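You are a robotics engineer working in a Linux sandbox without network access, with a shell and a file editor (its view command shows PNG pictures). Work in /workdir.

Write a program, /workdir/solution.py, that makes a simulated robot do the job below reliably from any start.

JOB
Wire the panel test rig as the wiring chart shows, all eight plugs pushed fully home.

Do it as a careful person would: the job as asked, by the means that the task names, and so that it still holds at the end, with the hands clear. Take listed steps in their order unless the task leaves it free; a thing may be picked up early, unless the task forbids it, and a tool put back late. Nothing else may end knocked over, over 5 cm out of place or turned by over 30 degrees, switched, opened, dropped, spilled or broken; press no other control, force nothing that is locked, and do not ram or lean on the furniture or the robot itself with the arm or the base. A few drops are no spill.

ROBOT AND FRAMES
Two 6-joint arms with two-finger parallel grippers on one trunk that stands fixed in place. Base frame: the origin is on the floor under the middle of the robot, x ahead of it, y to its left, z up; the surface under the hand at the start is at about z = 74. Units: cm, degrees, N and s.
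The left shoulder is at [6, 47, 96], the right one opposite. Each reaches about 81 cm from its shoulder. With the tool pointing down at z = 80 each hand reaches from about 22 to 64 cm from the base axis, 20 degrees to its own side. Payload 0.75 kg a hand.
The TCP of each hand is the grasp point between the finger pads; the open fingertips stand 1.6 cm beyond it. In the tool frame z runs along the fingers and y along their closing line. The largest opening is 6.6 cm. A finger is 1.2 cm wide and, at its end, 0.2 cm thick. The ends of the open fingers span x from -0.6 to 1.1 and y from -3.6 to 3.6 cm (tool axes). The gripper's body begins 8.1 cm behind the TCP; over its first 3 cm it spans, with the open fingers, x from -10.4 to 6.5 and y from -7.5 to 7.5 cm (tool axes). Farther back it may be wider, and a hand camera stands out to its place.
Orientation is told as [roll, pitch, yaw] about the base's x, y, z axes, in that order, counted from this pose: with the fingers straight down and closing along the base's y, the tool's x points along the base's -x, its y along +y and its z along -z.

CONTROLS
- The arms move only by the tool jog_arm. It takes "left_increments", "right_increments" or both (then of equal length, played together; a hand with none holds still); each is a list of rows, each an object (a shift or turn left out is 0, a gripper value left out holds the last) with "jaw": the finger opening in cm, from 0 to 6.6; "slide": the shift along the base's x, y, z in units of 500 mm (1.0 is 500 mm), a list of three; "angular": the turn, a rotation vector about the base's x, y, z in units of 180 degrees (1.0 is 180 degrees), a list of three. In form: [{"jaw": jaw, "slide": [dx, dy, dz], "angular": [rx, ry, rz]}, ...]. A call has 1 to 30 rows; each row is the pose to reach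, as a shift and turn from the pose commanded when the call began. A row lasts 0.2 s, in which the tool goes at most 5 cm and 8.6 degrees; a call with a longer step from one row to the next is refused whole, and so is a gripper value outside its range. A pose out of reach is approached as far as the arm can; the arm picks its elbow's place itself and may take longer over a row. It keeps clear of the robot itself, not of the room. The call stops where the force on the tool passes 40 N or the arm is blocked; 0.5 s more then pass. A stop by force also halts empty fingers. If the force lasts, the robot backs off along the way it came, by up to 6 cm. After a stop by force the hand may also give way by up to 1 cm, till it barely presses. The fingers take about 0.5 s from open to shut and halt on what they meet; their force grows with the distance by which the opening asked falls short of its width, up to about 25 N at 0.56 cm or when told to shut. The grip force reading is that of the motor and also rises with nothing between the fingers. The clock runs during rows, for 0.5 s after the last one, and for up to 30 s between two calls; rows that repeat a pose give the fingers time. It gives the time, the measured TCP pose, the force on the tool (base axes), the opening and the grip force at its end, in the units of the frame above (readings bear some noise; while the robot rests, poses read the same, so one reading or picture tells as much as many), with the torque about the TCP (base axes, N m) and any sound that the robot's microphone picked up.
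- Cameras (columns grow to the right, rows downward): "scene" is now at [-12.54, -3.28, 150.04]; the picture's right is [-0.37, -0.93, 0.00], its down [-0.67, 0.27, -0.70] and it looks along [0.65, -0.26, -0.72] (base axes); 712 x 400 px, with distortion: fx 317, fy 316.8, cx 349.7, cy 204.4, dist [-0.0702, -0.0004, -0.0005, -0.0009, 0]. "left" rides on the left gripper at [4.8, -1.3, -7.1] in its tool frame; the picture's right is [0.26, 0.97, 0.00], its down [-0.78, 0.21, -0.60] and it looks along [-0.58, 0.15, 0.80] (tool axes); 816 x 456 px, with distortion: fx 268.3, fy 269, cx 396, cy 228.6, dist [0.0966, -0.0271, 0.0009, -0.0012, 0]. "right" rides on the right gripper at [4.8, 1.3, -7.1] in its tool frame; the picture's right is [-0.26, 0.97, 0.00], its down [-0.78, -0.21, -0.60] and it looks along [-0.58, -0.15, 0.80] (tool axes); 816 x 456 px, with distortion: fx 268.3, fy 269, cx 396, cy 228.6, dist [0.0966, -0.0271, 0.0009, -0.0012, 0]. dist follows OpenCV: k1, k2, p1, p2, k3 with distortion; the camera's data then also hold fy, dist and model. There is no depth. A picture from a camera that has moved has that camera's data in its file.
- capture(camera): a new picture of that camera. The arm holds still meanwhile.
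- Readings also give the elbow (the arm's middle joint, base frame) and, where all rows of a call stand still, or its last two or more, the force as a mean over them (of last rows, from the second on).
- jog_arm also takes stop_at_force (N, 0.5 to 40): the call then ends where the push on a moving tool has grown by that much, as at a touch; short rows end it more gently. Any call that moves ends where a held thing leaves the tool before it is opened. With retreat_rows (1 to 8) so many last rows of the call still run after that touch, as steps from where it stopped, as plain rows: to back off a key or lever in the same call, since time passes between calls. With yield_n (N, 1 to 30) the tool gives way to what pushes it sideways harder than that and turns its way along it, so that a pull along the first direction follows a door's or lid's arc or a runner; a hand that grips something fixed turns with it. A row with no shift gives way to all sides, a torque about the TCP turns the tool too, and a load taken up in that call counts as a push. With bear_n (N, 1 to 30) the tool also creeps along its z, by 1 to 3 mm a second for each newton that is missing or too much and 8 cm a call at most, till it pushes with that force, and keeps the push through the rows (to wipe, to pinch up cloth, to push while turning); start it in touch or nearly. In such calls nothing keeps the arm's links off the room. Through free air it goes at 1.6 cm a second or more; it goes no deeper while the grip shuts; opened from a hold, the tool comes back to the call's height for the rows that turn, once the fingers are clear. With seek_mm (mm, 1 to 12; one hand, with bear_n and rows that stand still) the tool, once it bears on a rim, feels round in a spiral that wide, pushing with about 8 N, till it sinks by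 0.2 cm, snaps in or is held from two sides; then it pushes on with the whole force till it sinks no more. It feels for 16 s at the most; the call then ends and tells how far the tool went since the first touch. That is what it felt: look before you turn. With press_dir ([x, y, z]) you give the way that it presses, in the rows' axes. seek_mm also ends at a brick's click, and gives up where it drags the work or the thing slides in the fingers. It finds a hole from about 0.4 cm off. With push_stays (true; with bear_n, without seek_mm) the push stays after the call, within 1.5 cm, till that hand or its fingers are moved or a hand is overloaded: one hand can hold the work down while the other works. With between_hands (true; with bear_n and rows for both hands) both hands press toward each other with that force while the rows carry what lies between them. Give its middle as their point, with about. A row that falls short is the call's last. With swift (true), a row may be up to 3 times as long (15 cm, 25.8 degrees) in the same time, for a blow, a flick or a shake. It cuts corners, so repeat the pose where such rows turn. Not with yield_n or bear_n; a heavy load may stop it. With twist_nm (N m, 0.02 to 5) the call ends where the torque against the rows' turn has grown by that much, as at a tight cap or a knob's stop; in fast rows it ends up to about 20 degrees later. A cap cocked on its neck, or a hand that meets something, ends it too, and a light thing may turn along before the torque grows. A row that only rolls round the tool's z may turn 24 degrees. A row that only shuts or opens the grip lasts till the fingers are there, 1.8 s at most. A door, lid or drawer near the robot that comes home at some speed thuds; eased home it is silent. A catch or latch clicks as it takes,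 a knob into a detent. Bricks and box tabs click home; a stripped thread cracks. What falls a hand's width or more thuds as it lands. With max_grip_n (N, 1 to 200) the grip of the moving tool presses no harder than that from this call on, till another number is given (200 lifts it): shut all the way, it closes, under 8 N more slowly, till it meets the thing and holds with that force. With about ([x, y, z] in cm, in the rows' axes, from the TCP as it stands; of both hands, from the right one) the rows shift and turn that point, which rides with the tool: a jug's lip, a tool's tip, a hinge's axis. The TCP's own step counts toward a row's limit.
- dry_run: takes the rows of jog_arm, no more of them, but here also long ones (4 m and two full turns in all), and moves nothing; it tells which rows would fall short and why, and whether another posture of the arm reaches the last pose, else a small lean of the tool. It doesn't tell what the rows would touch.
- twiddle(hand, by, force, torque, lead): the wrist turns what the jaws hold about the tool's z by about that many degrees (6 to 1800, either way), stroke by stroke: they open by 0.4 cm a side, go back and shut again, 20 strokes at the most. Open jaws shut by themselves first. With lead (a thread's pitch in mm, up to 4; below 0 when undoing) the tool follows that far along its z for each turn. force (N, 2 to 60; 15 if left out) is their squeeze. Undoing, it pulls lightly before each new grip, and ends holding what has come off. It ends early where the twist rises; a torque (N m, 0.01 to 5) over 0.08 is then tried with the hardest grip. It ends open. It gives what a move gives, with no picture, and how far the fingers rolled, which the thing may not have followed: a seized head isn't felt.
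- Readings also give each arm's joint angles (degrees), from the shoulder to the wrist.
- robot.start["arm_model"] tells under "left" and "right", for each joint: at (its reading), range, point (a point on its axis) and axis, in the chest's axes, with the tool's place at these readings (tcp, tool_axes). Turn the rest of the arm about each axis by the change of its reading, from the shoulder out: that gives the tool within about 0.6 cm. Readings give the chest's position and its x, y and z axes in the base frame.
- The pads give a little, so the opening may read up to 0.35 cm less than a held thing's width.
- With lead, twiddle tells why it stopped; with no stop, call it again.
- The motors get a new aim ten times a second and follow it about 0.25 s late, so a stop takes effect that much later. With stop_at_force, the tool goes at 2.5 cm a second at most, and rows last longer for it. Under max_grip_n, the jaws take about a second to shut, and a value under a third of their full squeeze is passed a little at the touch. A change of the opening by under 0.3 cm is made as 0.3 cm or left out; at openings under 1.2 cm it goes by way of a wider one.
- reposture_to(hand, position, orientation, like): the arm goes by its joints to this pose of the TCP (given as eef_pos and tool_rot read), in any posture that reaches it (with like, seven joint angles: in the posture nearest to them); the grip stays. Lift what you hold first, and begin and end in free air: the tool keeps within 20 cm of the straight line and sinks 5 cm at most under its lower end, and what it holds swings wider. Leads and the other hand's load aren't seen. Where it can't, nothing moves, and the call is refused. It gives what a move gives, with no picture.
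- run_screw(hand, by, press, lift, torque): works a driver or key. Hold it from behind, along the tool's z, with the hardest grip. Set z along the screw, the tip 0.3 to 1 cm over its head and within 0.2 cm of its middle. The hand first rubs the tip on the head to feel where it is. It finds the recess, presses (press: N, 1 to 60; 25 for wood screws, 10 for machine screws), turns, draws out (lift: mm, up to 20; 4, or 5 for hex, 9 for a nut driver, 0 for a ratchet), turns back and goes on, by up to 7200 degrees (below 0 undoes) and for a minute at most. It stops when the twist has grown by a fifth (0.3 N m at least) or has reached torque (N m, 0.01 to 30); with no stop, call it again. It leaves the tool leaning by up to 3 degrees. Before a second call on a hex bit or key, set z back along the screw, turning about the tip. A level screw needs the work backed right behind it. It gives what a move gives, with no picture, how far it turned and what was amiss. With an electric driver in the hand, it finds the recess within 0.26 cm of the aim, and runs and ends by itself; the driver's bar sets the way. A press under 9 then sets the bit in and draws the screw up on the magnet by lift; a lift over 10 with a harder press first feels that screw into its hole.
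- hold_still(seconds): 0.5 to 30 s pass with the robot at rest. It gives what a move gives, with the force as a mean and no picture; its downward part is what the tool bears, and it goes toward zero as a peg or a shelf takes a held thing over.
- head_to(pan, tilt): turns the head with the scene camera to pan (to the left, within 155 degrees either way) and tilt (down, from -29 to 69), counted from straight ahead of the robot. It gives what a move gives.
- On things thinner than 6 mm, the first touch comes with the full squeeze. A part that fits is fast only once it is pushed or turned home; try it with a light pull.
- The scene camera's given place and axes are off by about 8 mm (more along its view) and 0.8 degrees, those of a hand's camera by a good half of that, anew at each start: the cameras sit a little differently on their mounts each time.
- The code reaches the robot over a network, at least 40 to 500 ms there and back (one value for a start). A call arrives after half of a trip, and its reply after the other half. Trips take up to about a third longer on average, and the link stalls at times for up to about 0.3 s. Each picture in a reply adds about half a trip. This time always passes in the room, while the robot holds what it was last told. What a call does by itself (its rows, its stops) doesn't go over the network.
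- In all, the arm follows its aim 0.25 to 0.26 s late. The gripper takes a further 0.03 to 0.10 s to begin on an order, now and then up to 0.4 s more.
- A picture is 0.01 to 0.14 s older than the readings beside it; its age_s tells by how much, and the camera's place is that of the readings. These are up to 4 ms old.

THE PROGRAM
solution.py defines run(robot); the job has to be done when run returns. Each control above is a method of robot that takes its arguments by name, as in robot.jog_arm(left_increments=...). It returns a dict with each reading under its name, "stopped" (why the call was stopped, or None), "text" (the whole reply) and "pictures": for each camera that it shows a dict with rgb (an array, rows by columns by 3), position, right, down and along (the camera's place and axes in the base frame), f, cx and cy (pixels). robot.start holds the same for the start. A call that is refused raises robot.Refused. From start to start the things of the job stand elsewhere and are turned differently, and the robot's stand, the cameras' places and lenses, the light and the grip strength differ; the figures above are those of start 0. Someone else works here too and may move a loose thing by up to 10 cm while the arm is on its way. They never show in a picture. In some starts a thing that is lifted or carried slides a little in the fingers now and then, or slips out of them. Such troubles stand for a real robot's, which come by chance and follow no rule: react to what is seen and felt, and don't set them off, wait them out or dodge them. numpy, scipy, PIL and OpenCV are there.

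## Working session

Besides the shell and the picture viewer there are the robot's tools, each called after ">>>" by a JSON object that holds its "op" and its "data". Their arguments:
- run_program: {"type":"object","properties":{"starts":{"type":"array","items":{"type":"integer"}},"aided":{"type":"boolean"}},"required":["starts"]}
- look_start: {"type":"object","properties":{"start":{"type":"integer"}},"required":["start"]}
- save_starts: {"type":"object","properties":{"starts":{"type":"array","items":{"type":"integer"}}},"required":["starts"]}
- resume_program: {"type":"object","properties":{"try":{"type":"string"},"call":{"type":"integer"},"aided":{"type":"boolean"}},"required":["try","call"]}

Start 0 reads:
time: 0.0
left_eef_pos: [34.7, 6.24, 100.81]
left_tool_rot: [1.1, 0.8, -0.3]
left_force: [0.4, -0.2, -0.6]
left_moment: [0.01, 0.03, 0.01]
left_finger_gap: 6.6
left_grip_force: 0.0
left_joint angles: [54.9, 30.6, 0.0, 55.5, 0.0, 95.2, 54.5]
left_elbow: [17.79, 30.28, 118.78]
right_eef_pos: [31.43, -16.18, 109.16]
right_tool_rot: [-0.9, 0.8, 0.3]
right_force: [-0.7, -0.5, 0.4]
right_moment: [0.0, 0.02, 0.03]
right_finger_gap: 6.6
right_grip_force: 0.0
right_joint angles: [50.4, 9.3, 0.0, 72.2, 0.1, 99.8, 50.1]
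right_elbow: [12.8, -38.69, 124.7]
chest position: [-0.01, 0.01, 96.01]
chest axes: [[1.0, 0.0, 0.0], [0.0, 1.0, 0.0], [0.0, 0.0, 1.0]]
head pan, tilt: [-21.9, 45.8]
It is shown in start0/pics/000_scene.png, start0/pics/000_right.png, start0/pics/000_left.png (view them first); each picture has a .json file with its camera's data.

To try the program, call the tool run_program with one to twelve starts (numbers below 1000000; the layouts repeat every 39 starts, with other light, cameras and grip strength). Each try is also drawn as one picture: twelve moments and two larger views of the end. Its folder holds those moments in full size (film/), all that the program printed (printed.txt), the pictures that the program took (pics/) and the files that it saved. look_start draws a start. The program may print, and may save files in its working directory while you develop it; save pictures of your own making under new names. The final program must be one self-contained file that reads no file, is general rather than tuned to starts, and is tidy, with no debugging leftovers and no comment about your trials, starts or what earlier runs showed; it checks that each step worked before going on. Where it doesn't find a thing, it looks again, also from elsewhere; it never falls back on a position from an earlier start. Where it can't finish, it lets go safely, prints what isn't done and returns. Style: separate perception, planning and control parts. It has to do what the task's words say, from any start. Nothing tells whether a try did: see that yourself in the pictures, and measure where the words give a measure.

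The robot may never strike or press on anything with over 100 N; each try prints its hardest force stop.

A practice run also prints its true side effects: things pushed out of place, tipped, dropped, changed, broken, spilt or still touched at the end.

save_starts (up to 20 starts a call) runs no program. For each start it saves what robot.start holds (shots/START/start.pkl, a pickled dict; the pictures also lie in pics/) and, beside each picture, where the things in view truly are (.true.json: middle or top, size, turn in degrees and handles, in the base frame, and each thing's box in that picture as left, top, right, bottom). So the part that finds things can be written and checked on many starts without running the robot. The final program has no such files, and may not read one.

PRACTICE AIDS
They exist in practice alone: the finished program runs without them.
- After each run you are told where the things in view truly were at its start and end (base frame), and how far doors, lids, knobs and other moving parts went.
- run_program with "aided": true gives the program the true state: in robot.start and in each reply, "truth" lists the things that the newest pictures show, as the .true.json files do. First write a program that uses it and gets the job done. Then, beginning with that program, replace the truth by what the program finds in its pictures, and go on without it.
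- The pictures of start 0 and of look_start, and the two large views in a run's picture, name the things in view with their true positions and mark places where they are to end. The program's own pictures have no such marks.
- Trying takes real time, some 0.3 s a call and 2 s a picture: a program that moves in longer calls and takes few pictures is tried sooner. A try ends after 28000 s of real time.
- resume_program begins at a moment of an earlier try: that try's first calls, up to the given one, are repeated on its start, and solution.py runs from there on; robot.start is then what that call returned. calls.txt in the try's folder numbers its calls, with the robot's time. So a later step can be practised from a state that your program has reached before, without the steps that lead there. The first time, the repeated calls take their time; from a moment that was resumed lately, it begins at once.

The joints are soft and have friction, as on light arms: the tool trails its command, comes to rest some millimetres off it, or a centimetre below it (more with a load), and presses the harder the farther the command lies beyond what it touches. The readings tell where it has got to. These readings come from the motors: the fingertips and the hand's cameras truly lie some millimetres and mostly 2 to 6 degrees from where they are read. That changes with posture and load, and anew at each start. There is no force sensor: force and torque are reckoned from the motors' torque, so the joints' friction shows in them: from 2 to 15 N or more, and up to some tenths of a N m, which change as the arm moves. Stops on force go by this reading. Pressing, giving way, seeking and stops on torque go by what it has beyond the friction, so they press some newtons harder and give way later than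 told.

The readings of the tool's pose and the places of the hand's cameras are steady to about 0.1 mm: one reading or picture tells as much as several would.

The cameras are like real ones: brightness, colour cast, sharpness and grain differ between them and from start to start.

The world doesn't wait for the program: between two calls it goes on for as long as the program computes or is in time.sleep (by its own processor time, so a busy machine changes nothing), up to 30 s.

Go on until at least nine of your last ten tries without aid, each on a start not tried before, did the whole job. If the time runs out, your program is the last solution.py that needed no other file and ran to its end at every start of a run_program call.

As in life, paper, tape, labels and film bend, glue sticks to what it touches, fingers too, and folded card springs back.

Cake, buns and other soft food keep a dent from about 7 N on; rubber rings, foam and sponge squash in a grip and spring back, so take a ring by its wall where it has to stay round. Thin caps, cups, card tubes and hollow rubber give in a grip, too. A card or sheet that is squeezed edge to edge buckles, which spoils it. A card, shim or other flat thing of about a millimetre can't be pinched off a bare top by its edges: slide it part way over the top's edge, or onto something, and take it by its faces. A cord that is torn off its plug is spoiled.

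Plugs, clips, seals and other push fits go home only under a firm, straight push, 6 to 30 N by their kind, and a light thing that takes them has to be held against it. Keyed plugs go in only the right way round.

```bash
cd /workdir; ls -laR . | head -60; nproc; free -g; python3 -c "import cv2, numpy, scipy; print(cv2.__version__, numpy.__version__, scipy.__version__)"; cat start0/pics/*.json
```

```text
.:
total 16
drwxr-xr-x  4 agent agent 4096 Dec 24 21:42 .
drwxr-xr-x 22 root  root  4096 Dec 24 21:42 ..
drwxr-xr-x  2 agent agent 4096 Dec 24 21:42 pics
drwxr-xr-x  3 agent agent 4096 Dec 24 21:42 start0

./pics:
total 8
drwxr-xr-x 2 agent agent 4096 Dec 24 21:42 .
drwxr-xr-x 4 agent agent 4096 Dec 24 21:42 ..

./start0:
total 12
drwxr-xr-x 3 agent agent 4096 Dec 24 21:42 .
drwxr-xr-x 4 agent agent 4096 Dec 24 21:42 ..
drwxr-xr-x 2 agent agent 4096 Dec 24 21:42 pics

./start0/pics:
total 1288
drwxr-xr-x 2 agent agent   4096 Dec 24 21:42 .
drwxr-xr-x 3 agent agent   4096 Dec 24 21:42 ..
-rw-r--r-- 1 agent agent    272 Jan  1  1970 000_left.json
-rw-r--r-- 1 agent agent 452181 Jan  1  1970 000_left.png
-rw-r--r-- 1 agent agent    276 Jan  1  1970 000_right.json
-rw-r--r-- 1 agent agent 506483 Jan  1  1970 000_right.png
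-rw-r--r-- 1 agent agent    277 Jan  1  1970 000_scene.json
-rw-r--r-- 1 agent agent 332775 Jan  1  1970 000_scene.png
2
               total        used        free      shared  buff/cache   available
Mem:               3           0           3           0           0           3
Swap:              0           0           0
4.12.0 2.3.5 1.16.1
{"position": [29.88, 4.89, 107.94], "right": [-0.2508, 0.9678, 0.0226], "down": [0.7841, 0.1894, 0.591], "along": [0.5678, 0.166, -0.8064], "f": 268.3, "cx": 396.0, "cy": 228.6, "fy": 269.0, "dist": [0.0966, -0.0271, 0.0009, -0.0012, 0], "model": "radial", "age_s": 0.037}{"position": [26.71, -14.84, 116.32], "right": [0.2502, 0.968, -0.018], "down": [0.7844, -0.1918, 0.5899], "along": [0.5676, -0.1617, -0.8073], "f": 268.3, "cx": 396.0, "cy": 228.6, "fy": 269.0, "dist": [0.0966, -0.0271, 0.0009, -0.0012, 0], "model": "radial", "age_s": 0.016}{"position": [-12.54, -3.28, 150.04], "right": [-0.3729, -0.9279, 0.0], "down": [-0.6651, 0.2673, -0.6972], "along": [0.6469, -0.26, -0.7169], "f": 317.0, "cx": 349.7, "cy": 204.4, "fy": 316.8, "dist": [-0.0702, -0.0004, -0.0005, -0.0009, 0], "model": "radial", "age_s": 0.036}
```

View /workdir/start0/pics/000_scene.png

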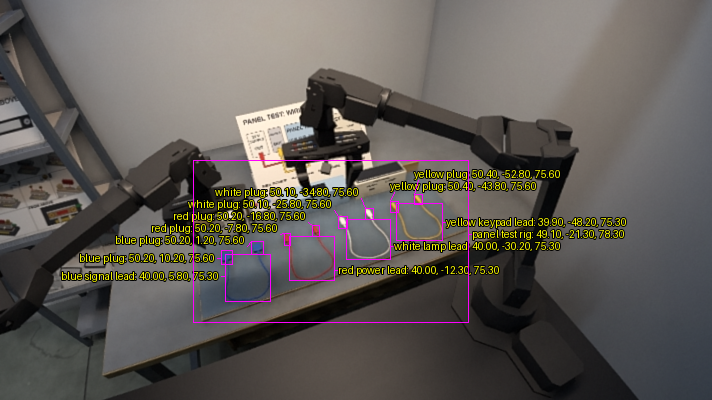

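View /workdir/start0/pics/000_right.png

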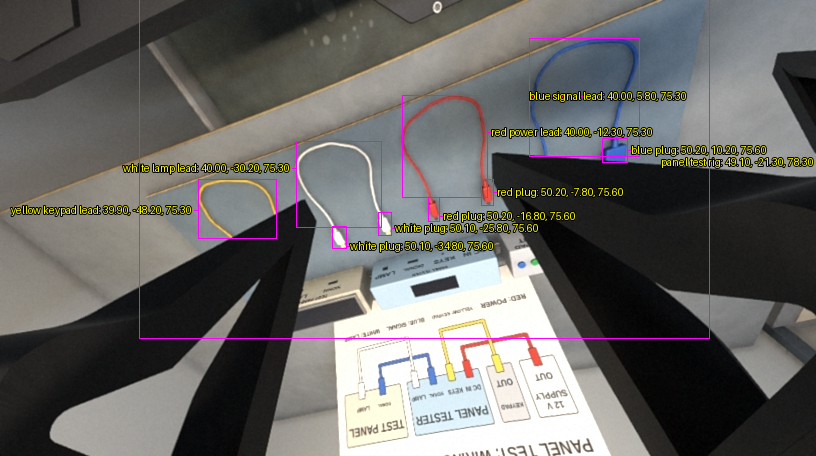

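View /workdir/start0/pics/000_left.png

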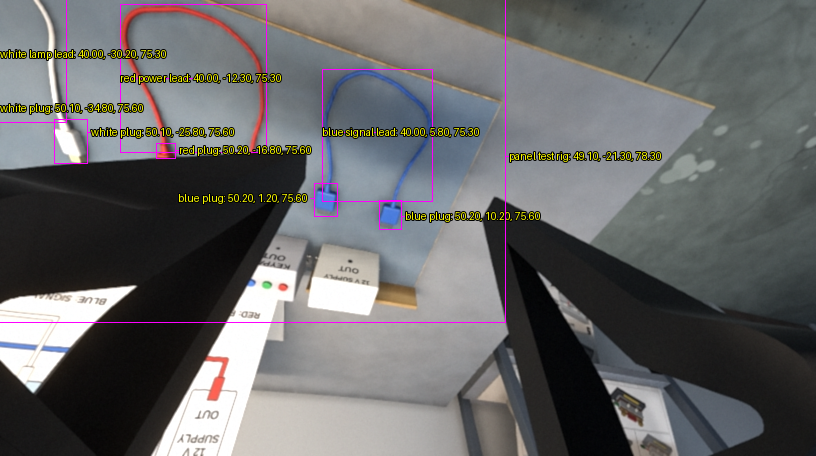

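>>> {"op": "save_starts", "data": {"starts": [0,1,2,3,4,5,6,7,8,9,10,11,12,13,14,15,16,17,18,19]}}

```text
shots/0: start.pkl, pics/000_scene.true.json, pics/000_right.true.json, pics/000_left.true.json
shots/1: start.pkl, pics/000_scene.true.json, pics/000_right.true.json, pics/000_left.true.json
shots/2: start.pkl, pics/000_scene.true.json, pics/000_right.true.json, pics/000_left.true.json
shots/3: start.pkl, pics/000_scene.true.json, pics/000_right.true.json, pics/000_left.true.json
shots/4: start.pkl, pics/000_scene.true.json, pics/000_right.true.json, pics/000_left.true.json
shots/5: start.pkl, pics/000_scene.true.json, pics/000_right.true.json, pics/000_left.true.json
shots/6: start.pkl, pics/000_scene.true.json, pics/000_right.true.json, pics/000_left.true.json
shots/7: start.pkl, pics/000_scene.true.json, pics/000_right.true.json, pics/000_left.true.json
shots/8: start.pkl, pics/000_scene.true.json, pics/000_right.true.json, pics/000_left.true.json
shots/9: start.pkl, pics/000_scene.true.json, pics/000_right.true.json, pics/000_left.true.json
shots/10: start.pkl, pics/000_scene.true.json, pics/000_right.true.json, pics/000_left.true.json
shots/11: start.pkl, pics/000_scene.true.json, pics/000_right.true.json, pics/000_left.true.json
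shots/12: start.pkl, pics/000_scene.true.json, pics/000_right.true.json, pics/000_left.true.json
shots/13: start.pkl, pics/000_scene.true.json, pics/000_right.true.json, pics/000_left.true.json
shots/14: start.pkl, pics/000_scene.true.json, pics/000_right.true.json, pics/000_left.true.json
shots/15: start.pkl, pics/000_scene.true.json, pics/000_right.true.json, pics/000_left.true.json
shots/16: start.pkl, pics/000_scene.true.json, pics/000_right.true.json, pics/000_left.true.json
shots/17: start.pkl, pics/000_scene.true.json, pics/000_right.true.json, pics/000_left.true.json
shots/18: start.pkl, pics/000_scene.true.json, pics/000_right.true.json, pics/000_left.true.json
shots/19: start.pkl, pics/000_scene.true.json, pics/000_right.true.json, pics/000_left.true.json
```

>>> {"op": "look_start", "data": {"start": 1}}

```text
time: 0.0
left_eef_pos: [35.54, 22.03, 106.2]
left_tool_rot: [0.8, 0.9, -0.1]
left_force: [-0.1, 1.1, -0.1]
left_moment: [0.0, 0.01, -0.02]
left_finger_gap: 6.6
left_grip_force: 0.2
left_joint angles: [40.2, 6.1, 0.0, 82.0, 0.0, 93.1, 40.0]
left_elbow: [13.0, 41.09, 125.19]
right_eef_pos: [34.47, -7.18, 97.34]
right_tool_rot: [-1.1, 0.8, 0.4]
right_force: [0.3, -0.3, -0.2]
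right_moment: [0.02, -0.02, 0.02]
right_finger_gap: 6.6
right_grip_force: 0.1
right_joint angles: [54.4, 28.4, 0.0, 66.0, 0.0, 87.0, 54.0]
right_elbow: [17.3, -31.11, 119.61]
chest position: [-0.01, 0.01, 95.98]
chest axes: [[1.0, 0.0, 0.0], [0.0, 1.0, 0.0], [0.0, 0.0, 1.0]]
pictures: runs/002_start1/pics/000_scene.png, runs/002_start1/pics/000_right.png, runs/002_start1/pics/000_left.png
```

>>> {"op": "save_starts", "data": {"starts": [20,21,22,23,24,25,26,27,28,29,30,31,32,33,34,35,36,37,38]}}

```text
shots/20: start.pkl, pics/000_scene.true.json, pics/000_right.true.json, pics/000_left.true.json
shots/21: start.pkl, pics/000_scene.true.json, pics/000_right.true.json, pics/000_left.true.json
shots/22: start.pkl, pics/000_scene.true.json, pics/000_right.true.json, pics/000_left.true.json
shots/23: start.pkl, pics/000_scene.true.json, pics/000_right.true.json, pics/000_left.true.json
shots/24: start.pkl, pics/000_scene.true.json, pics/000_right.true.json, pics/000_left.true.json
shots/25: start.pkl, pics/000_scene.true.json, pics/000_right.true.json, pics/000_left.true.json
shots/26: start.pkl, pics/000_scene.true.json, pics/000_right.true.json, pics/000_left.true.json
shots/27: start.pkl, pics/000_scene.true.json, pics/000_right.true.json, pics/000_left.true.json
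shots/28: start.pkl, pics/000_scene.true.json, pics/000_right.true.json, pics/000_left.true.json
shots/29: start.pkl, pics/000_scene.true.json, pics/000_right.true.json, pics/000_left.true.json
shots/30: start.pkl, pics/000_scene.true.json, pics/000_right.true.json, pics/000_left.true.json
shots/31: start.pkl, pics/000_scene.true.json, pics/000_right.true.json, pics/000_left.true.json
shots/32: start.pkl, pics/000_scene.true.json, pics/000_right.true.json, pics/000_left.true.json
shots/33: start.pkl, pics/000_scene.true.json, pics/000_right.true.json, pics/000_left.true.json
shots/34: start.pkl, pics/000_scene.true.json, pics/000_right.true.json, pics/000_left.true.json
shots/35: start.pkl, pics/000_scene.true.json, pics/000_right.true.json, pics/000_left.true.json
shots/36: start.pkl, pics/000_scene.true.json, pics/000_right.true.json, pics/000_left.true.json
shots/37: start.pkl, pics/000_scene.true.json, pics/000_right.true.json, pics/000_left.true.json
shots/38: start.pkl, pics/000_scene.true.json, pics/000_right.true.json, pics/000_left.true.json
```

```bash
cd /workdir; ls shots/0/pics; cat shots/0/pics/000_scene.true.json; echo; python3 -c "
import pickle
d=pickle.load(open('shots/0/start.pkl','rb'))
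for k,v in d.items():
    if k=='pictures':
        for c,p in v.items(): print(c,{a:(b if a!='rgb' else b.shape) for a,b in p.items()})
    else: print(k,v)
"
```

```text
000_left.json
000_left.png
000_left.true.json
000_right.json
000_right.png
000_right.true.json
000_scene.json
000_scene.png
000_scene.true.json
{"time_s": 0.0, "things": [{"name": "blue signal lead", "centre": [40.0, 5.8, 75.3], "corners": [[36.3, 10.8, 75.2], [35.6, 1.4, 75.2], [48.0, 1.2, 75.6], [48.0, 10.2, 75.6]], "top_z": 75.6, "box": [225, 254, 270, 301]}, {"name": "blue plug", "centre": [50.2, 10.2, 75.6], "size": [2.6, 1.2, 4.7], "yaw": -90.0, "tilt": 90, "foot_top_z": [75.0, 76.2], "box": [221, 250, 232, 264]}, {"name": "blue plug", "centre": [50.2, 1.2, 75.6], "size": [2.6, 1.2, 4.7], "yaw": -90.0, "tilt": 90, "foot_top_z": [75.0, 76.2], "box": [251, 241, 263, 254]}, {"name": "red power lead", "centre": [40.0, -12.3, 75.3], "corners": [[35.9, -7.5, 75.2], [36.3, -17.3, 75.2], [48.0, -16.8, 75.6], [48.0, -7.8, 75.6]], "top_z": 75.6, "box": [289, 236, 334, 280]}, {"name": "red plug", "centre": [50.2, -7.8, 75.6], "size": [1.3, 1.3, 4.8], "yaw": -90.0, "tilt": 90, "foot_top_z": [75.0, 76.3], "box": [284, 233, 290, 245]}, {"name": "red plug", "centre": [50.2, -16.8, 75.6], "size": [1.3, 1.3, 4.8], "yaw": -90.0, "tilt": 90, "foot_top_z": [75.0, 76.3], "box": [312, 225, 319, 236]}, {"name": "white lamp lead", "centre": [40.0, -30.2, 75.3], "corners": [[36.3, -25.3, 75.2], [35.6, -34.6, 75.2], [48.0, -34.8, 75.6], [48.0, -25.8, 75.6]], "top_z": 75.6, "box": [346, 219, 390, 259]}, {"name": "white plug", "centre": [50.1, -25.8, 75.6], "size": [1.6, 1.2, 4.7], "yaw": -90.0, "tilt": 90, "foot_top_z": [75.0, 76.2], "box": [338, 216, 347, 228]}, {"name": "white plug", "centre": [50.1, -34.8, 75.6], "size":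 [1.6, 1.2, 4.7], "yaw": -90.0, "tilt": 90, "foot_top_z": [75.0, 76.2], "box": [365, 208, 373, 219]}, {"name": "yellow keypad lead", "centre": [39.9, -48.2, 75.3], "corners": [[36.2, -43.2, 75.2], [35.6, -52.6, 75.2], [48.0, -52.8, 75.6], [48.0, -43.8, 75.6]], "top_z": 75.6, "box": [396, 203, 442, 240]}, {"name": "yellow plug", "centre": [50.4, -43.8, 75.6], "size": [1.2, 1.2, 5.2], "yaw": -90.0, "tilt": 90, "foot_top_z": [75.0, 76.2], "box": [390, 201, 398, 212]}, {"name": "yellow plug", "centre": [50.4, -52.8, 75.6], "size": [1.2, 1.2, 5.2], "yaw": -90.0, "tilt": 90, "foot_top_z": [75.0, 76.2], "box": [414, 194, 422, 204]}, {"name": "panel test rig", "centre": [49.1, -21.3, 78.3], "size": [80.0, 32.0, 8.6], "yaw": -90.0, "tilt": 0, "foot_top_z": [74.0, 82.6], "box": [193, 160, 468, 322]}]}
stopped None
text time: 0.0
left_eef_pos: [34.7, 6.24, 100.81]
left_tool_rot: [1.1, 0.8, -0.3]
left_force: [0.4, -0.2, -0.6]
left_moment: [0.01, 0.03, 0.01]
left_finger_gap: 6.6
left_grip_force: 0.0
left_joint angles: [54.9, 30.6, 0.0, 55.5, 0.0, 95.2, 54.5]
left_elbow: [17.79, 30.28, 118.78]
right_eef_pos: [31.43, -16.18, 109.16]
right_tool_rot: [-0.9, 0.8, 0.3]
right_force: [-0.7, -0.5, 0.4]
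right_moment: [0.0, 0.02, 0.03]
right_finger_gap: 6.6
right_grip_force: 0.0
right_joint angles: [50.4, 9.3, 0.0, 72.2, 0.1, 99.8, 50.1]
right_elbow: [12.8, -38.69, 124.7]
chest position: [-0.01, 0.01, 96.01]
chest axes: [[1.0, 0.0, 0.0], [0.0, 1.0, 0.0], [0.0, 0.0, 1.0]]
head pan, tilt: [-21.9, 45.8]
time 0.0
left_eef_pos [34.7, 6.24, 100.81]
left_tool_rot [1.1, 0.8, -0.3]
left_force [0.4, -0.2, -0.6]
left_moment [0.01, 0.03, 0.01]
left_finger_gap 6.6
left_grip_force 0.0
left_joint angles [54.9, 30.6, 0.0, 55.5, 0.0, 95.2, 54.5]
left_elbow [17.79, 30.28, 118.78]
right_eef_pos [31.43, -16.18, 109.16]
right_tool_rot [-0.9, 0.8, 0.3]
right_force [-0.7, -0.5, 0.4]
right_moment [0.0, 0.02, 0.03]
right_finger_gap 6.6
right_grip_force 0.0
right_joint angles [50.4, 9.3, 0.0, 72.2, 0.1, 99.8, 50.1]
right_elbow [12.8, -38.69, 124.7]
chest position [-0.01, 0.01, 96.01]
chest axes [[1.0, 0.0, 0.0], [0.0, 1.0, 0.0], [0.0, 0.0, 1.0]]
head pan, tilt [-21.9, 45.8]
scene {'position': array([-12.54,  -3.28, 150.04]), 'right': array([-0.3729, -0.9279,  0.    ]), 'down': array([-0.6651,  0.2673, -0.6972]), 'along': array([ 0.6469, -0.26  , -0.7169]), 'f': 317.0, 'cx': 349.7, 'cy': 204.4, 'fy': 316.8, 'dist': array([-0.0702, -0.0004, -0.0005, -0.0009,  0.    ]), 'model': 'radial', 'age_s': 0.036, 'rgb': (400, 712, 3)}
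right {'position': array([ 26.71, -14.84, 116.32]), 'right': array([ 0.2502,  0.968 , -0.018 ]), 'down': array([ 0.7844, -0.1918,  0.5899]), 'along': array([ 0.5676, -0.1617, -0.8073]), 'f': 268.3, 'cx': 396.0, 'cy': 228.6, 'fy': 269.0, 'dist': array([ 0.0966, -0.0271,  0.0009, -0.0012,  0.    ]), 'model': 'radial', 'age_s': 0.016, 'rgb': (456, 816, 3)}
left {'position': array([ 29.88,   4.89, 107.94]), 'right': array([-0.2508,  0.9678,  0.0226]), 'down': array([0.7841, 0.1894, 0.591 ]), 'along': array([ 0.5678,  0.166 , -0.8064]), 'f': 268.3, 'cx': 396.0, 'cy': 228.6, 'fy': 269.0, 'dist': array([ 0.0966, -0.0271,  0.0009, -0.0012,  0.    ]), 'model': 'radial', 'age_s': 0.037, 'rgb': (456, 816, 3)}
arm_model {'left': {'at': [54.86, 30.65, 0.0, 55.53, 0.01, 95.23, 54.51], 'range': [[-175.0, 175.0], [-104.0, 70.0], [0.0, 0.0], [2.0, 178.0], [-175.0, 175.0], [-105.0, 126.0], [-175.0, 175.0]], 'point': [[6.0, 47.0, -4.81], [6.0, 47.0, 0.0], [6.0, 47.0, 0.0], [17.75, 30.31, 22.77], [29.24, 13.99, 24.11], [34.98, 5.83, 24.78], [34.83, 6.04, 14.31]], 'axis': [[0.0, 0.0, -1.0], [0.8178, 0.5756, 0.0], [0.0, 0.0, 0.0], [0.8178, 0.5756, 0.0], [-0.5743, 0.8159, -0.0668], [0.8178, 0.5755, -0.0002], [0.0143, -0.0199, 0.9997]], 'slides': [False, False, False, False, False, False, False], 'tcp': [34.7, 6.23, 4.81], 'tool_axes': [[-0.9999, 0.0053, 0.0136], [0.0056, 0.9998, 0.0199], [-0.0135, 0.0199, -0.9997]]}, 'right': {'at': [50.45, 9.26, 0.0, 72.18, 0.08, 99.79, 50.08], 'range': [[-175.0, 175.0], [-104.0, 70.0], [0.0, 0.0], [2.0, 178.0], [-175.0, 175.0], [-105.0, 126.0], [-175.0, 175.0]], 'point': [[6.0, -47.0, -4.8], [6.0, -47.0, 0.0], [6.0, -47.0, 0.0], [12.82, -38.75, 28.65], [25.41, -23.5, 31.63], [31.71, -15.87, 33.12], [31.55, -16.04, 22.65]], 'axis': [[0.0, 0.0, 1.0], [-0.771,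 0.6368, 0.0], [0.0, 0.0, 0.0], [-0.771, 0.6368, 0.0], [0.6297, 0.7625, 0.1489], [-0.7712, 0.6366, 0.0014], [-0.0147, -0.0156, -0.9998]], 'slides': [False, False, False, False, False, False, False], 'tcp': [31.42, -16.18, 13.15], 'tool_axes': [[-0.9999, -0.0057, 0.014], [-0.0059, 0.9999, -0.0155], [-0.0139, -0.0156, -0.9998]]}}
```

```bash
cd /workdir; mkdir -p dev view; cat > dev/sum.py <<'E'
import pickle, json, numpy as np
from PIL import Image
for s in range(39):
    d=pickle.load(open(f'shots/{s}/start.pkl','rb'))
    T={}
    for c in ['scene','left','right']:
        t=json.load(open(f'shots/{s}/pics/000_{c}.true.json'))
        for th in t['things']:
            T[(th['name'],tuple(th['centre']))]=th
    rig=[v for k,v in T.items() if 'rig' in k[0]][0]
    pl=sorted([v for k,v in T.items() if k[0].endswith('plug')],key=lambda v:-v['centre'][1])
    oth=[v['name'] for k,v in T.items() if not k[0].endswith('plug') and not k[0].endswith('lead') and 'rig' not in k[0]]
    print(s,rig['centre'],rig['size'],rig['yaw'],' '.join(f"{p['name'][0]}({p['centre'][0]:.0f},{p['centre'][1]:.0f},{p['yaw']:.0f})" for p in pl),oth, d['head pan, tilt'], np.round(d['pictures']['scene']['position']), d['pictures']['left']['f'],d['pictures']['left']['rgb'].shape)
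for k in range(0,39,12):
    W=Image.new('RGB',(712*3,400*4))
    for i in range(12):
        if k+i<39:
            d=pickle.load(open(f'shots/{k+i}/start.pkl','rb'))
            W.paste(Image.fromarray(d['pictures']['scene']['rgb']),(712*(i%3),400*(i//3)))
    W.save(f'view/scenes{k}.png')
E
python3 dev/sum.py
```

```text
0 [49.1, -21.3, 78.3] [80.0, 32.0, 8.6] -90.0 b(50,10,-90) b(50,1,-90) r(50,-8,-90) r(50,-17,-90) w(50,-26,-90) w(50,-35,-90) y(50,-44,-90) y(50,-53,-90) [] [-21.9, 45.8] [-13.  -3. 150.] 268.3 (456, 816, 3)Traceback (most recent call last):
  File "/workdir/dev/sum.py", line 13, in <module>
    print(s,rig['centre'],rig['size'],rig['yaw'],' '.join(f"{p['name'][0]}({p['centre'][0]:.0f},{p['centre'][1]:.0f},{p['yaw']:.0f})" for p in pl),oth, d['head pan, tilt'], np.round(d['pictures']['scene']['position']), d['pictures']['left']['f'],d['pictures']['left']['rgb'].shape)
                                                                                                                                                        ~^^^^^^^^^^^^^^^^^^
KeyError: 'head pan, tilt'
```

```bash
cd /workdir; sed -i "s/d\['head pan, tilt'\]/d.get('head pan, tilt')/" dev/sum.py; python3 dev/sum.py
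```

```text
0 [49.1, -21.3, 78.3] [80.0, 32.0, 8.6] -90.0 b(50,10,-90) b(50,1,-90) r(50,-8,-90) r(50,-17,-90) w(50,-26,-90) w(50,-35,-90) y(50,-44,-90) y(50,-53,-90) [] [-21.9, 45.8] [-13.  -3. 150.] 268.3 (456, 816, 3)
1 [42.7, -7.0, 78.3] [80.0, 32.0, 8.6] -92.0 b(45,24,-92) b(44,15,-92) r(44,6,-92) r(44,-2,-92) w(44,-12,-92) w(43,-20,-92) y(43,-30,-92) y(43,-38,-92) ['wiring chart'] None [  8.  80. 126.] 268.3 (456, 816, 3)
2 [37.8, -2.5, 78.3] [80.0, 32.0, 8.6] -90.0 b(39,29,-90) b(39,20,-90) r(39,11,-90) r(39,2,-90) w(39,-7,-90) w(39,-16,-90) y(39,-25,-90) y(39,-34,-90) ['wiring chart'] None [ -4. -48. 159.] 268.3 (456, 816, 3)
3 [47.8, -22.5, 78.3] [80.0, 32.0, 8.6] -90.0 b(49,9,-90) b(49,0,-90) r(49,-9,-90) r(49,-18,-90) w(49,-27,-90) w(49,-36,-90) y(49,-45,-90) y(49,-54,-90) [] None [ 17. -67. 167.] 268.3 (456, 816, 3)
4 [36.9, -6.8, 78.3] [80.0, 32.0, 8.6] -92.0 b(39,25,-92) b(39,16,-92) r(38,7,-92) r(38,-2,-91) w(38,-11,-92) w(38,-20,-92) y(38,-29,-92) y(37,-38,-91) ['wiring chart'] None [ -4.  77. 128.] 268.3 (456, 816, 3)
5 [39.4, -11.1, 78.3] [80.0, 32.0, 8.6] -90.0 b(40,20,-90) b(40,11,-90) r(40,2,-90) r(40,-7,-90) w(40,-16,-90) w(40,-25,-90) y(41,-34,-90) y(41,-43,-90) ['wiring chart'] None [ 10.  83. 123.] 268.3 (456, 816, 3)
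6 [47.0, -22.0, 78.3] [80.0, 32.0, 8.6] -91.0 b(48,10,-91) b(48,0,-91) r(48,-8,-91) r(48,-18,-91) w(48,-26,-91) w(48,-36,-91) y(48,-44,-91) y(48,-54,-91) [] None [ 18. -25. 180.] 268.3 (456, 816, 3)
7 [33.7, -16.1, 78.3] [80.0, 32.0, 8.6] -91.0 b(35,15,-91) b(35,6,-91) r(35,-3,-91) r(35,-12,-91) w(35,-21,-91) w(35,-30,-91) y(35,-39,-91) y(35,-48,-91) ['wiring chart'] None [  8. -69. 161.] 268.3 (456, 816, 3)
8 [47.4, -22.0, 78.3] [80.0, 32.0, 8.6] -89.0 b(48,10,-89) b(48,0,-89) r(48,-8,-89) r(48,-18,-89) w(48,-26,-89) w(49,-36,-89) y(49,-44,-89) y(49,-54,-89) ['wiring chart'] None [ 28.  76. 122.] 268.3 (456, 816, 3)
9 [37.5, -21.3, 78.3] [80.0, 32.0, 8.6] -93.0 b(40,10,-93) b(40,1,-93) r(39,-8,-93) r(39,-17,-93) w(38,-26,-93) w(38,-35,-93) y(38,-44,-93) y(37,-53,-93) ['wiring chart'] None [  2.  -6. 180.] 268.3 (456, 816, 3)
10 [38.5, -16.2, 78.3] [80.0, 32.0, 8.6] -92.0 b(40,15,-92) b(40,6,-92) r(40,-3,-92) r(40,-12,-92) w(39,-21,-92) w(39,-30,-92) y(39,-39,-92) y(39,-48,-92) ['wiring chart'] None [  3. -22. 180.] 268.3 (456, 816, 3)
11 [32.8, -12.5, 78.3] [80.0, 32.0, 8.6] -90.0 b(34,19,-90) b(34,10,-90) r(34,1,-90) r(34,-8,-90) w(34,-17,-90) w(34,-26,-90) y(34,-35,-90) y(34,-44,-90) ['wiring chart'] [-2.7, 61.2] [-14.  -0. 148.] 268.3 (456, 816, 3)
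12 [37.8, -11.0, 78.3] [80.0, 32.0, 8.6] -91.0 b(40,20,-91) b(39,12,-91) r(39,2,-91) r(39,-6,-91) w(39,-16,-91) w(38,-24,-91) y(39,-34,-91) y(38,-42,-91) ['wiring chart'] [0.8, 62.6] [-14.   0. 148.] 268.3 (456, 816, 3)
13 [47.8, -17.5, 78.3] [80.0, 32.0, 8.6] -90.0 b(49,14,-90) b(49,5,-90) r(49,-4,-90) r(49,-13,-90) w(49,-22,-90) w(49,-31,-90) y(49,-40,-90) y(49,-49,-90) ['wiring chart'] None [ 20. -27. 180.] 268.3 (456, 816, 3)
14 [42.8, -2.5, 78.3] [80.0, 32.0, 8.6] -90.0 b(44,29,-90) b(44,20,-90) r(44,11,-90) r(44,2,-90) w(44,-7,-90) w(44,-16,-90) y(44,-25,-90) y(44,-34,-90) ['wiring chart'] None [ 20. -48. 167.] 268.3 (456, 816, 3)
15 [47.3, -22.2, 78.3] [80.0, 32.0, 8.6] -89.0 b(48,9,-89) b(48,0,-89) r(48,-9,-89) r(48,-18,-89) w(48,-27,-89) w(49,-36,-89) y(49,-45,-89) y(49,-54,-89) ['wiring chart'] None [ -2. -72. 153.] 268.3 (456, 816, 3)
16 [38.2, -12.7, 78.3] [80.0, 32.0, 8.6] -91.0 b(40,19,-92) b(40,10,-91) r(40,1,-92) r(39,-8,-91) w(39,-17,-92) w(39,-26,-91) y(39,-35,-92) y(39,-44,-91) ['wiring chart'] None [ 22.  85. 121.] 268.3 (456, 816, 3)
17 [41.7, -12.6, 78.3] [80.0, 32.0, 8.6] -89.0 b(42,19,-89) b(42,10,-89) r(42,1,-89) r(43,-8,-89) w(43,-17,-89) w(43,-26,-89) y(44,-35,-89) y(44,-44,-89) ['wiring chart'] None [ 19. -65. 161.] 268.3 (456, 816, 3)
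18 [37.8, -12.5, 78.3] [80.0, 32.0, 8.6] -90.0 b(39,19,-90) b(39,10,-90) r(39,1,-90) r(39,-8,-90) w(39,-17,-90) w(39,-26,-90) y(39,-35,-90) y(39,-44,-90) ['wiring chart'] None [  7.  80. 120.] 268.3 (456, 816, 3)
19 [49.9, -21.0, 78.3] [80.0, 32.0, 8.6] -90.0 b(51,10,-90) b(51,2,-90) r(51,-8,-90) r(51,-16,-90) w(51,-26,-90) w(51,-34,-90) y(51,-44,-90) y(51,-52,-90) [] None [  7. -72. 157.] 268.3 (456, 816, 3)
20 [36.9, -11.0, 78.3] [80.0, 32.0, 8.6] -88.0 b(37,20,-89) b(37,12,-88) r(38,2,-89) r(38,-6,-88) w(38,-16,-89) w(38,-24,-88) y(39,-34,-89) y(39,-42,-88) ['wiring chart'] None [-14.  47. 153.] 268.3 (456, 816, 3)
21 [36.7, -2.8, 78.3] [80.0, 32.0, 8.6] -90.0 b(38,29,-90) b(38,20,-90) r(38,11,-90) r(38,2,-90) w(38,-7,-90) w(38,-16,-90) y(38,-25,-90) y(38,-34,-90) ['wiring chart'] None [ 11.  88. 127.] 268.3 (456, 816, 3)
22 [32.8, -12.5, 78.3] [80.0, 32.0, 8.6] -90.0 b(34,19,-90) b(34,10,-90) r(34,1,-90) r(34,-8,-90) w(34,-17,-90) w(34,-26,-90) y(34,-35,-90) y(34,-44,-90) ['wiring chart'] None [-30.  49. 143.] 268.3 (456, 816, 3)
23 [49.1, -21.0, 78.3] [80.0, 32.0, 8.6] -88.0 b(49,10,-88) b(49,2,-88) r(50,-8,-88) r(50,-16,-88) w(50,-26,-88) w(51,-34,-88) y(51,-44,-88) y(52,-52,-88) [] None [ 14. -75. 157.] 268.3 (456, 816, 3)
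24 [33.8, -16.1, 78.3] [80.0, 32.0, 8.6] -90.0 b(35,15,-90) b(35,6,-90) r(35,-3,-90) r(35,-12,-90) w(35,-21,-90) w(35,-30,-90) y(35,-39,-90) y(35,-48,-90) ['wiring chart'] None [  4.  75. 124.] 268.3 (456, 816, 3)
25 [37.8, -17.5, 78.3] [80.0, 32.0, 8.6] -90.0 b(39,14,-90) b(39,5,-90) r(39,-4,-90) r(39,-13,-90) w(39,-22,-90) w(39,-31,-90) y(39,-40,-90) y(39,-49,-90) ['wiring chart'] None [-12.  52. 196.] 268.3 (456, 816, 3)
26 [37.8, -12.5, 78.3] [80.0, 32.0, 8.6] -90.0 b(39,19,-90) b(39,10,-90) r(39,1,-90) r(39,-8,-90) w(39,-17,-90) w(39,-26,-90) y(39,-35,-90) y(39,-44,-90) ['wiring chart'] None [ 25.  83. 131.] 268.3 (456, 816, 3)
27 [33.8, -16.2, 78.3] [80.0, 32.0, 8.6] -89.0 b(34,15,-89) b(34,6,-88) r(34,-3,-89) r(35,-12,-88) w(35,-21,-89) w(35,-30,-88) y(36,-39,-89) y(36,-48,-88) ['wiring chart'] None [  1.  -1. 182.] 268.3 (456, 816, 3)
28 [42.1, -7.2, 78.3] [80.0, 32.0, 8.6] -91.0 b(44,24,-92) b(44,15,-91) r(44,6,-92) r(43,-3,-91) w(43,-12,-92) w(43,-21,-91) y(43,-30,-92) y(43,-39,-91) ['wiring chart'] [5.2, 45.8] [-12.   1. 150.] 268.3 (456, 816, 3)
29 [42.5, -1.4, 78.3] [80.0, 32.0, 8.6] -90.0 b(44,30,-90) b(44,21,-90) r(44,12,-90) r(44,3,-90) w(44,-6,-90) w(44,-15,-90) y(44,-24,-90) y(44,-33,-90) [] None [  8. -50. 159.] 268.3 (456, 816, 3)
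30 [46.9, -16.8, 78.3] [80.0, 32.0, 8.6] -92.0 b(49,15,-92) b(48,6,-92) r(48,-3,-92) r(48,-12,-92) w(48,-21,-92) w(48,-30,-92) y(48,-39,-92) y(47,-48,-92) ['wiring chart'] None [-18. 104. 199.] 268.3 (456, 816, 3)
31 [46.7, -16.6, 78.3] [80.0, 32.0, 8.6] -91.0 b(48,15,-91) b(48,6,-91) r(48,-3,-91) r(48,-12,-91) w(48,-21,-91) w(48,-30,-91) y(48,-39,-91) y(48,-48,-91) [] None [  1. -63. 156.] 268.3 (456, 816, 3)
32 [38.4, -11.1, 78.3] [80.0, 32.0, 8.6] -91.0 b(40,20,-91) b(40,11,-91) r(40,2,-91) r(40,-7,-91) w(39,-16,-91) w(39,-25,-91) y(39,-34,-91) y(39,-43,-91) ['wiring chart'] None [ 16. -57. 166.] 268.3 (456, 816, 3)
33 [42.0, -22.7, 78.3] [80.0, 32.0, 8.6] -90.0 b(43,9,-90) b(43,-0,-90) r(43,-9,-90) r(43,-18,-90) w(43,-27,-90) w(43,-36,-90) y(43,-45,-90) y(43,-54,-90) ['wiring chart'] None [-10.  -5. 212.] 268.3 (456, 816, 3)
34 [36.7, -11.0, 78.3] [80.0, 32.0, 8.6] -91.0 b(38,20,-91) b(38,12,-91) r(38,2,-91) r(38,-6,-91) w(38,-16,-91) w(38,-24,-91) y(38,-34,-91) y(37,-42,-91) ['wiring chart'] None [  7.  82. 124.] 268.3 (456, 816, 3)
35 [37.8, -12.5, 78.3] [80.0, 32.0, 8.6] -90.0 b(39,19,-90) b(39,10,-90) r(39,1,-90) r(39,-8,-90) w(39,-17,-90) w(39,-26,-90) y(39,-35,-90) y(39,-44,-90) ['wiring chart'] [-5.1, 55.4] [-13.  -1. 149.] 268.3 (456, 816, 3)
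36 [47.9, -22.5, 78.3] [80.0, 32.0, 8.6] -92.0 b(50,9,-92) b(50,0,-92) r(49,-9,-92) r(49,-18,-92) w(49,-27,-92) w(49,-36,-92) y(48,-45,-92) y(48,-54,-92) [] None [ 10. -60. 168.] 268.3 (456, 816, 3)
37 [42.8, -7.5, 78.3] [80.0, 32.0, 8.6] -90.0 b(44,24,-90) b(44,15,-90) r(44,6,-90) r(44,-3,-90) w(44,-12,-90) w(44,-21,-90) y(44,-30,-90) y(44,-39,-90) ['wiring chart'] None [ 32. -60. 160.] 268.3 (456, 816, 3)
38 [47.8, -22.5, 78.3] [80.0, 32.0, 8.6] -90.0 b(49,9,-90) b(49,0,-90) r(49,-9,-90) r(49,-18,-90) w(49,-27,-90) w(49,-36,-90) y(49,-45,-90) y(49,-54,-90) [] None [ 16. -70. 164.] 268.3 (456, 816, 3)
```

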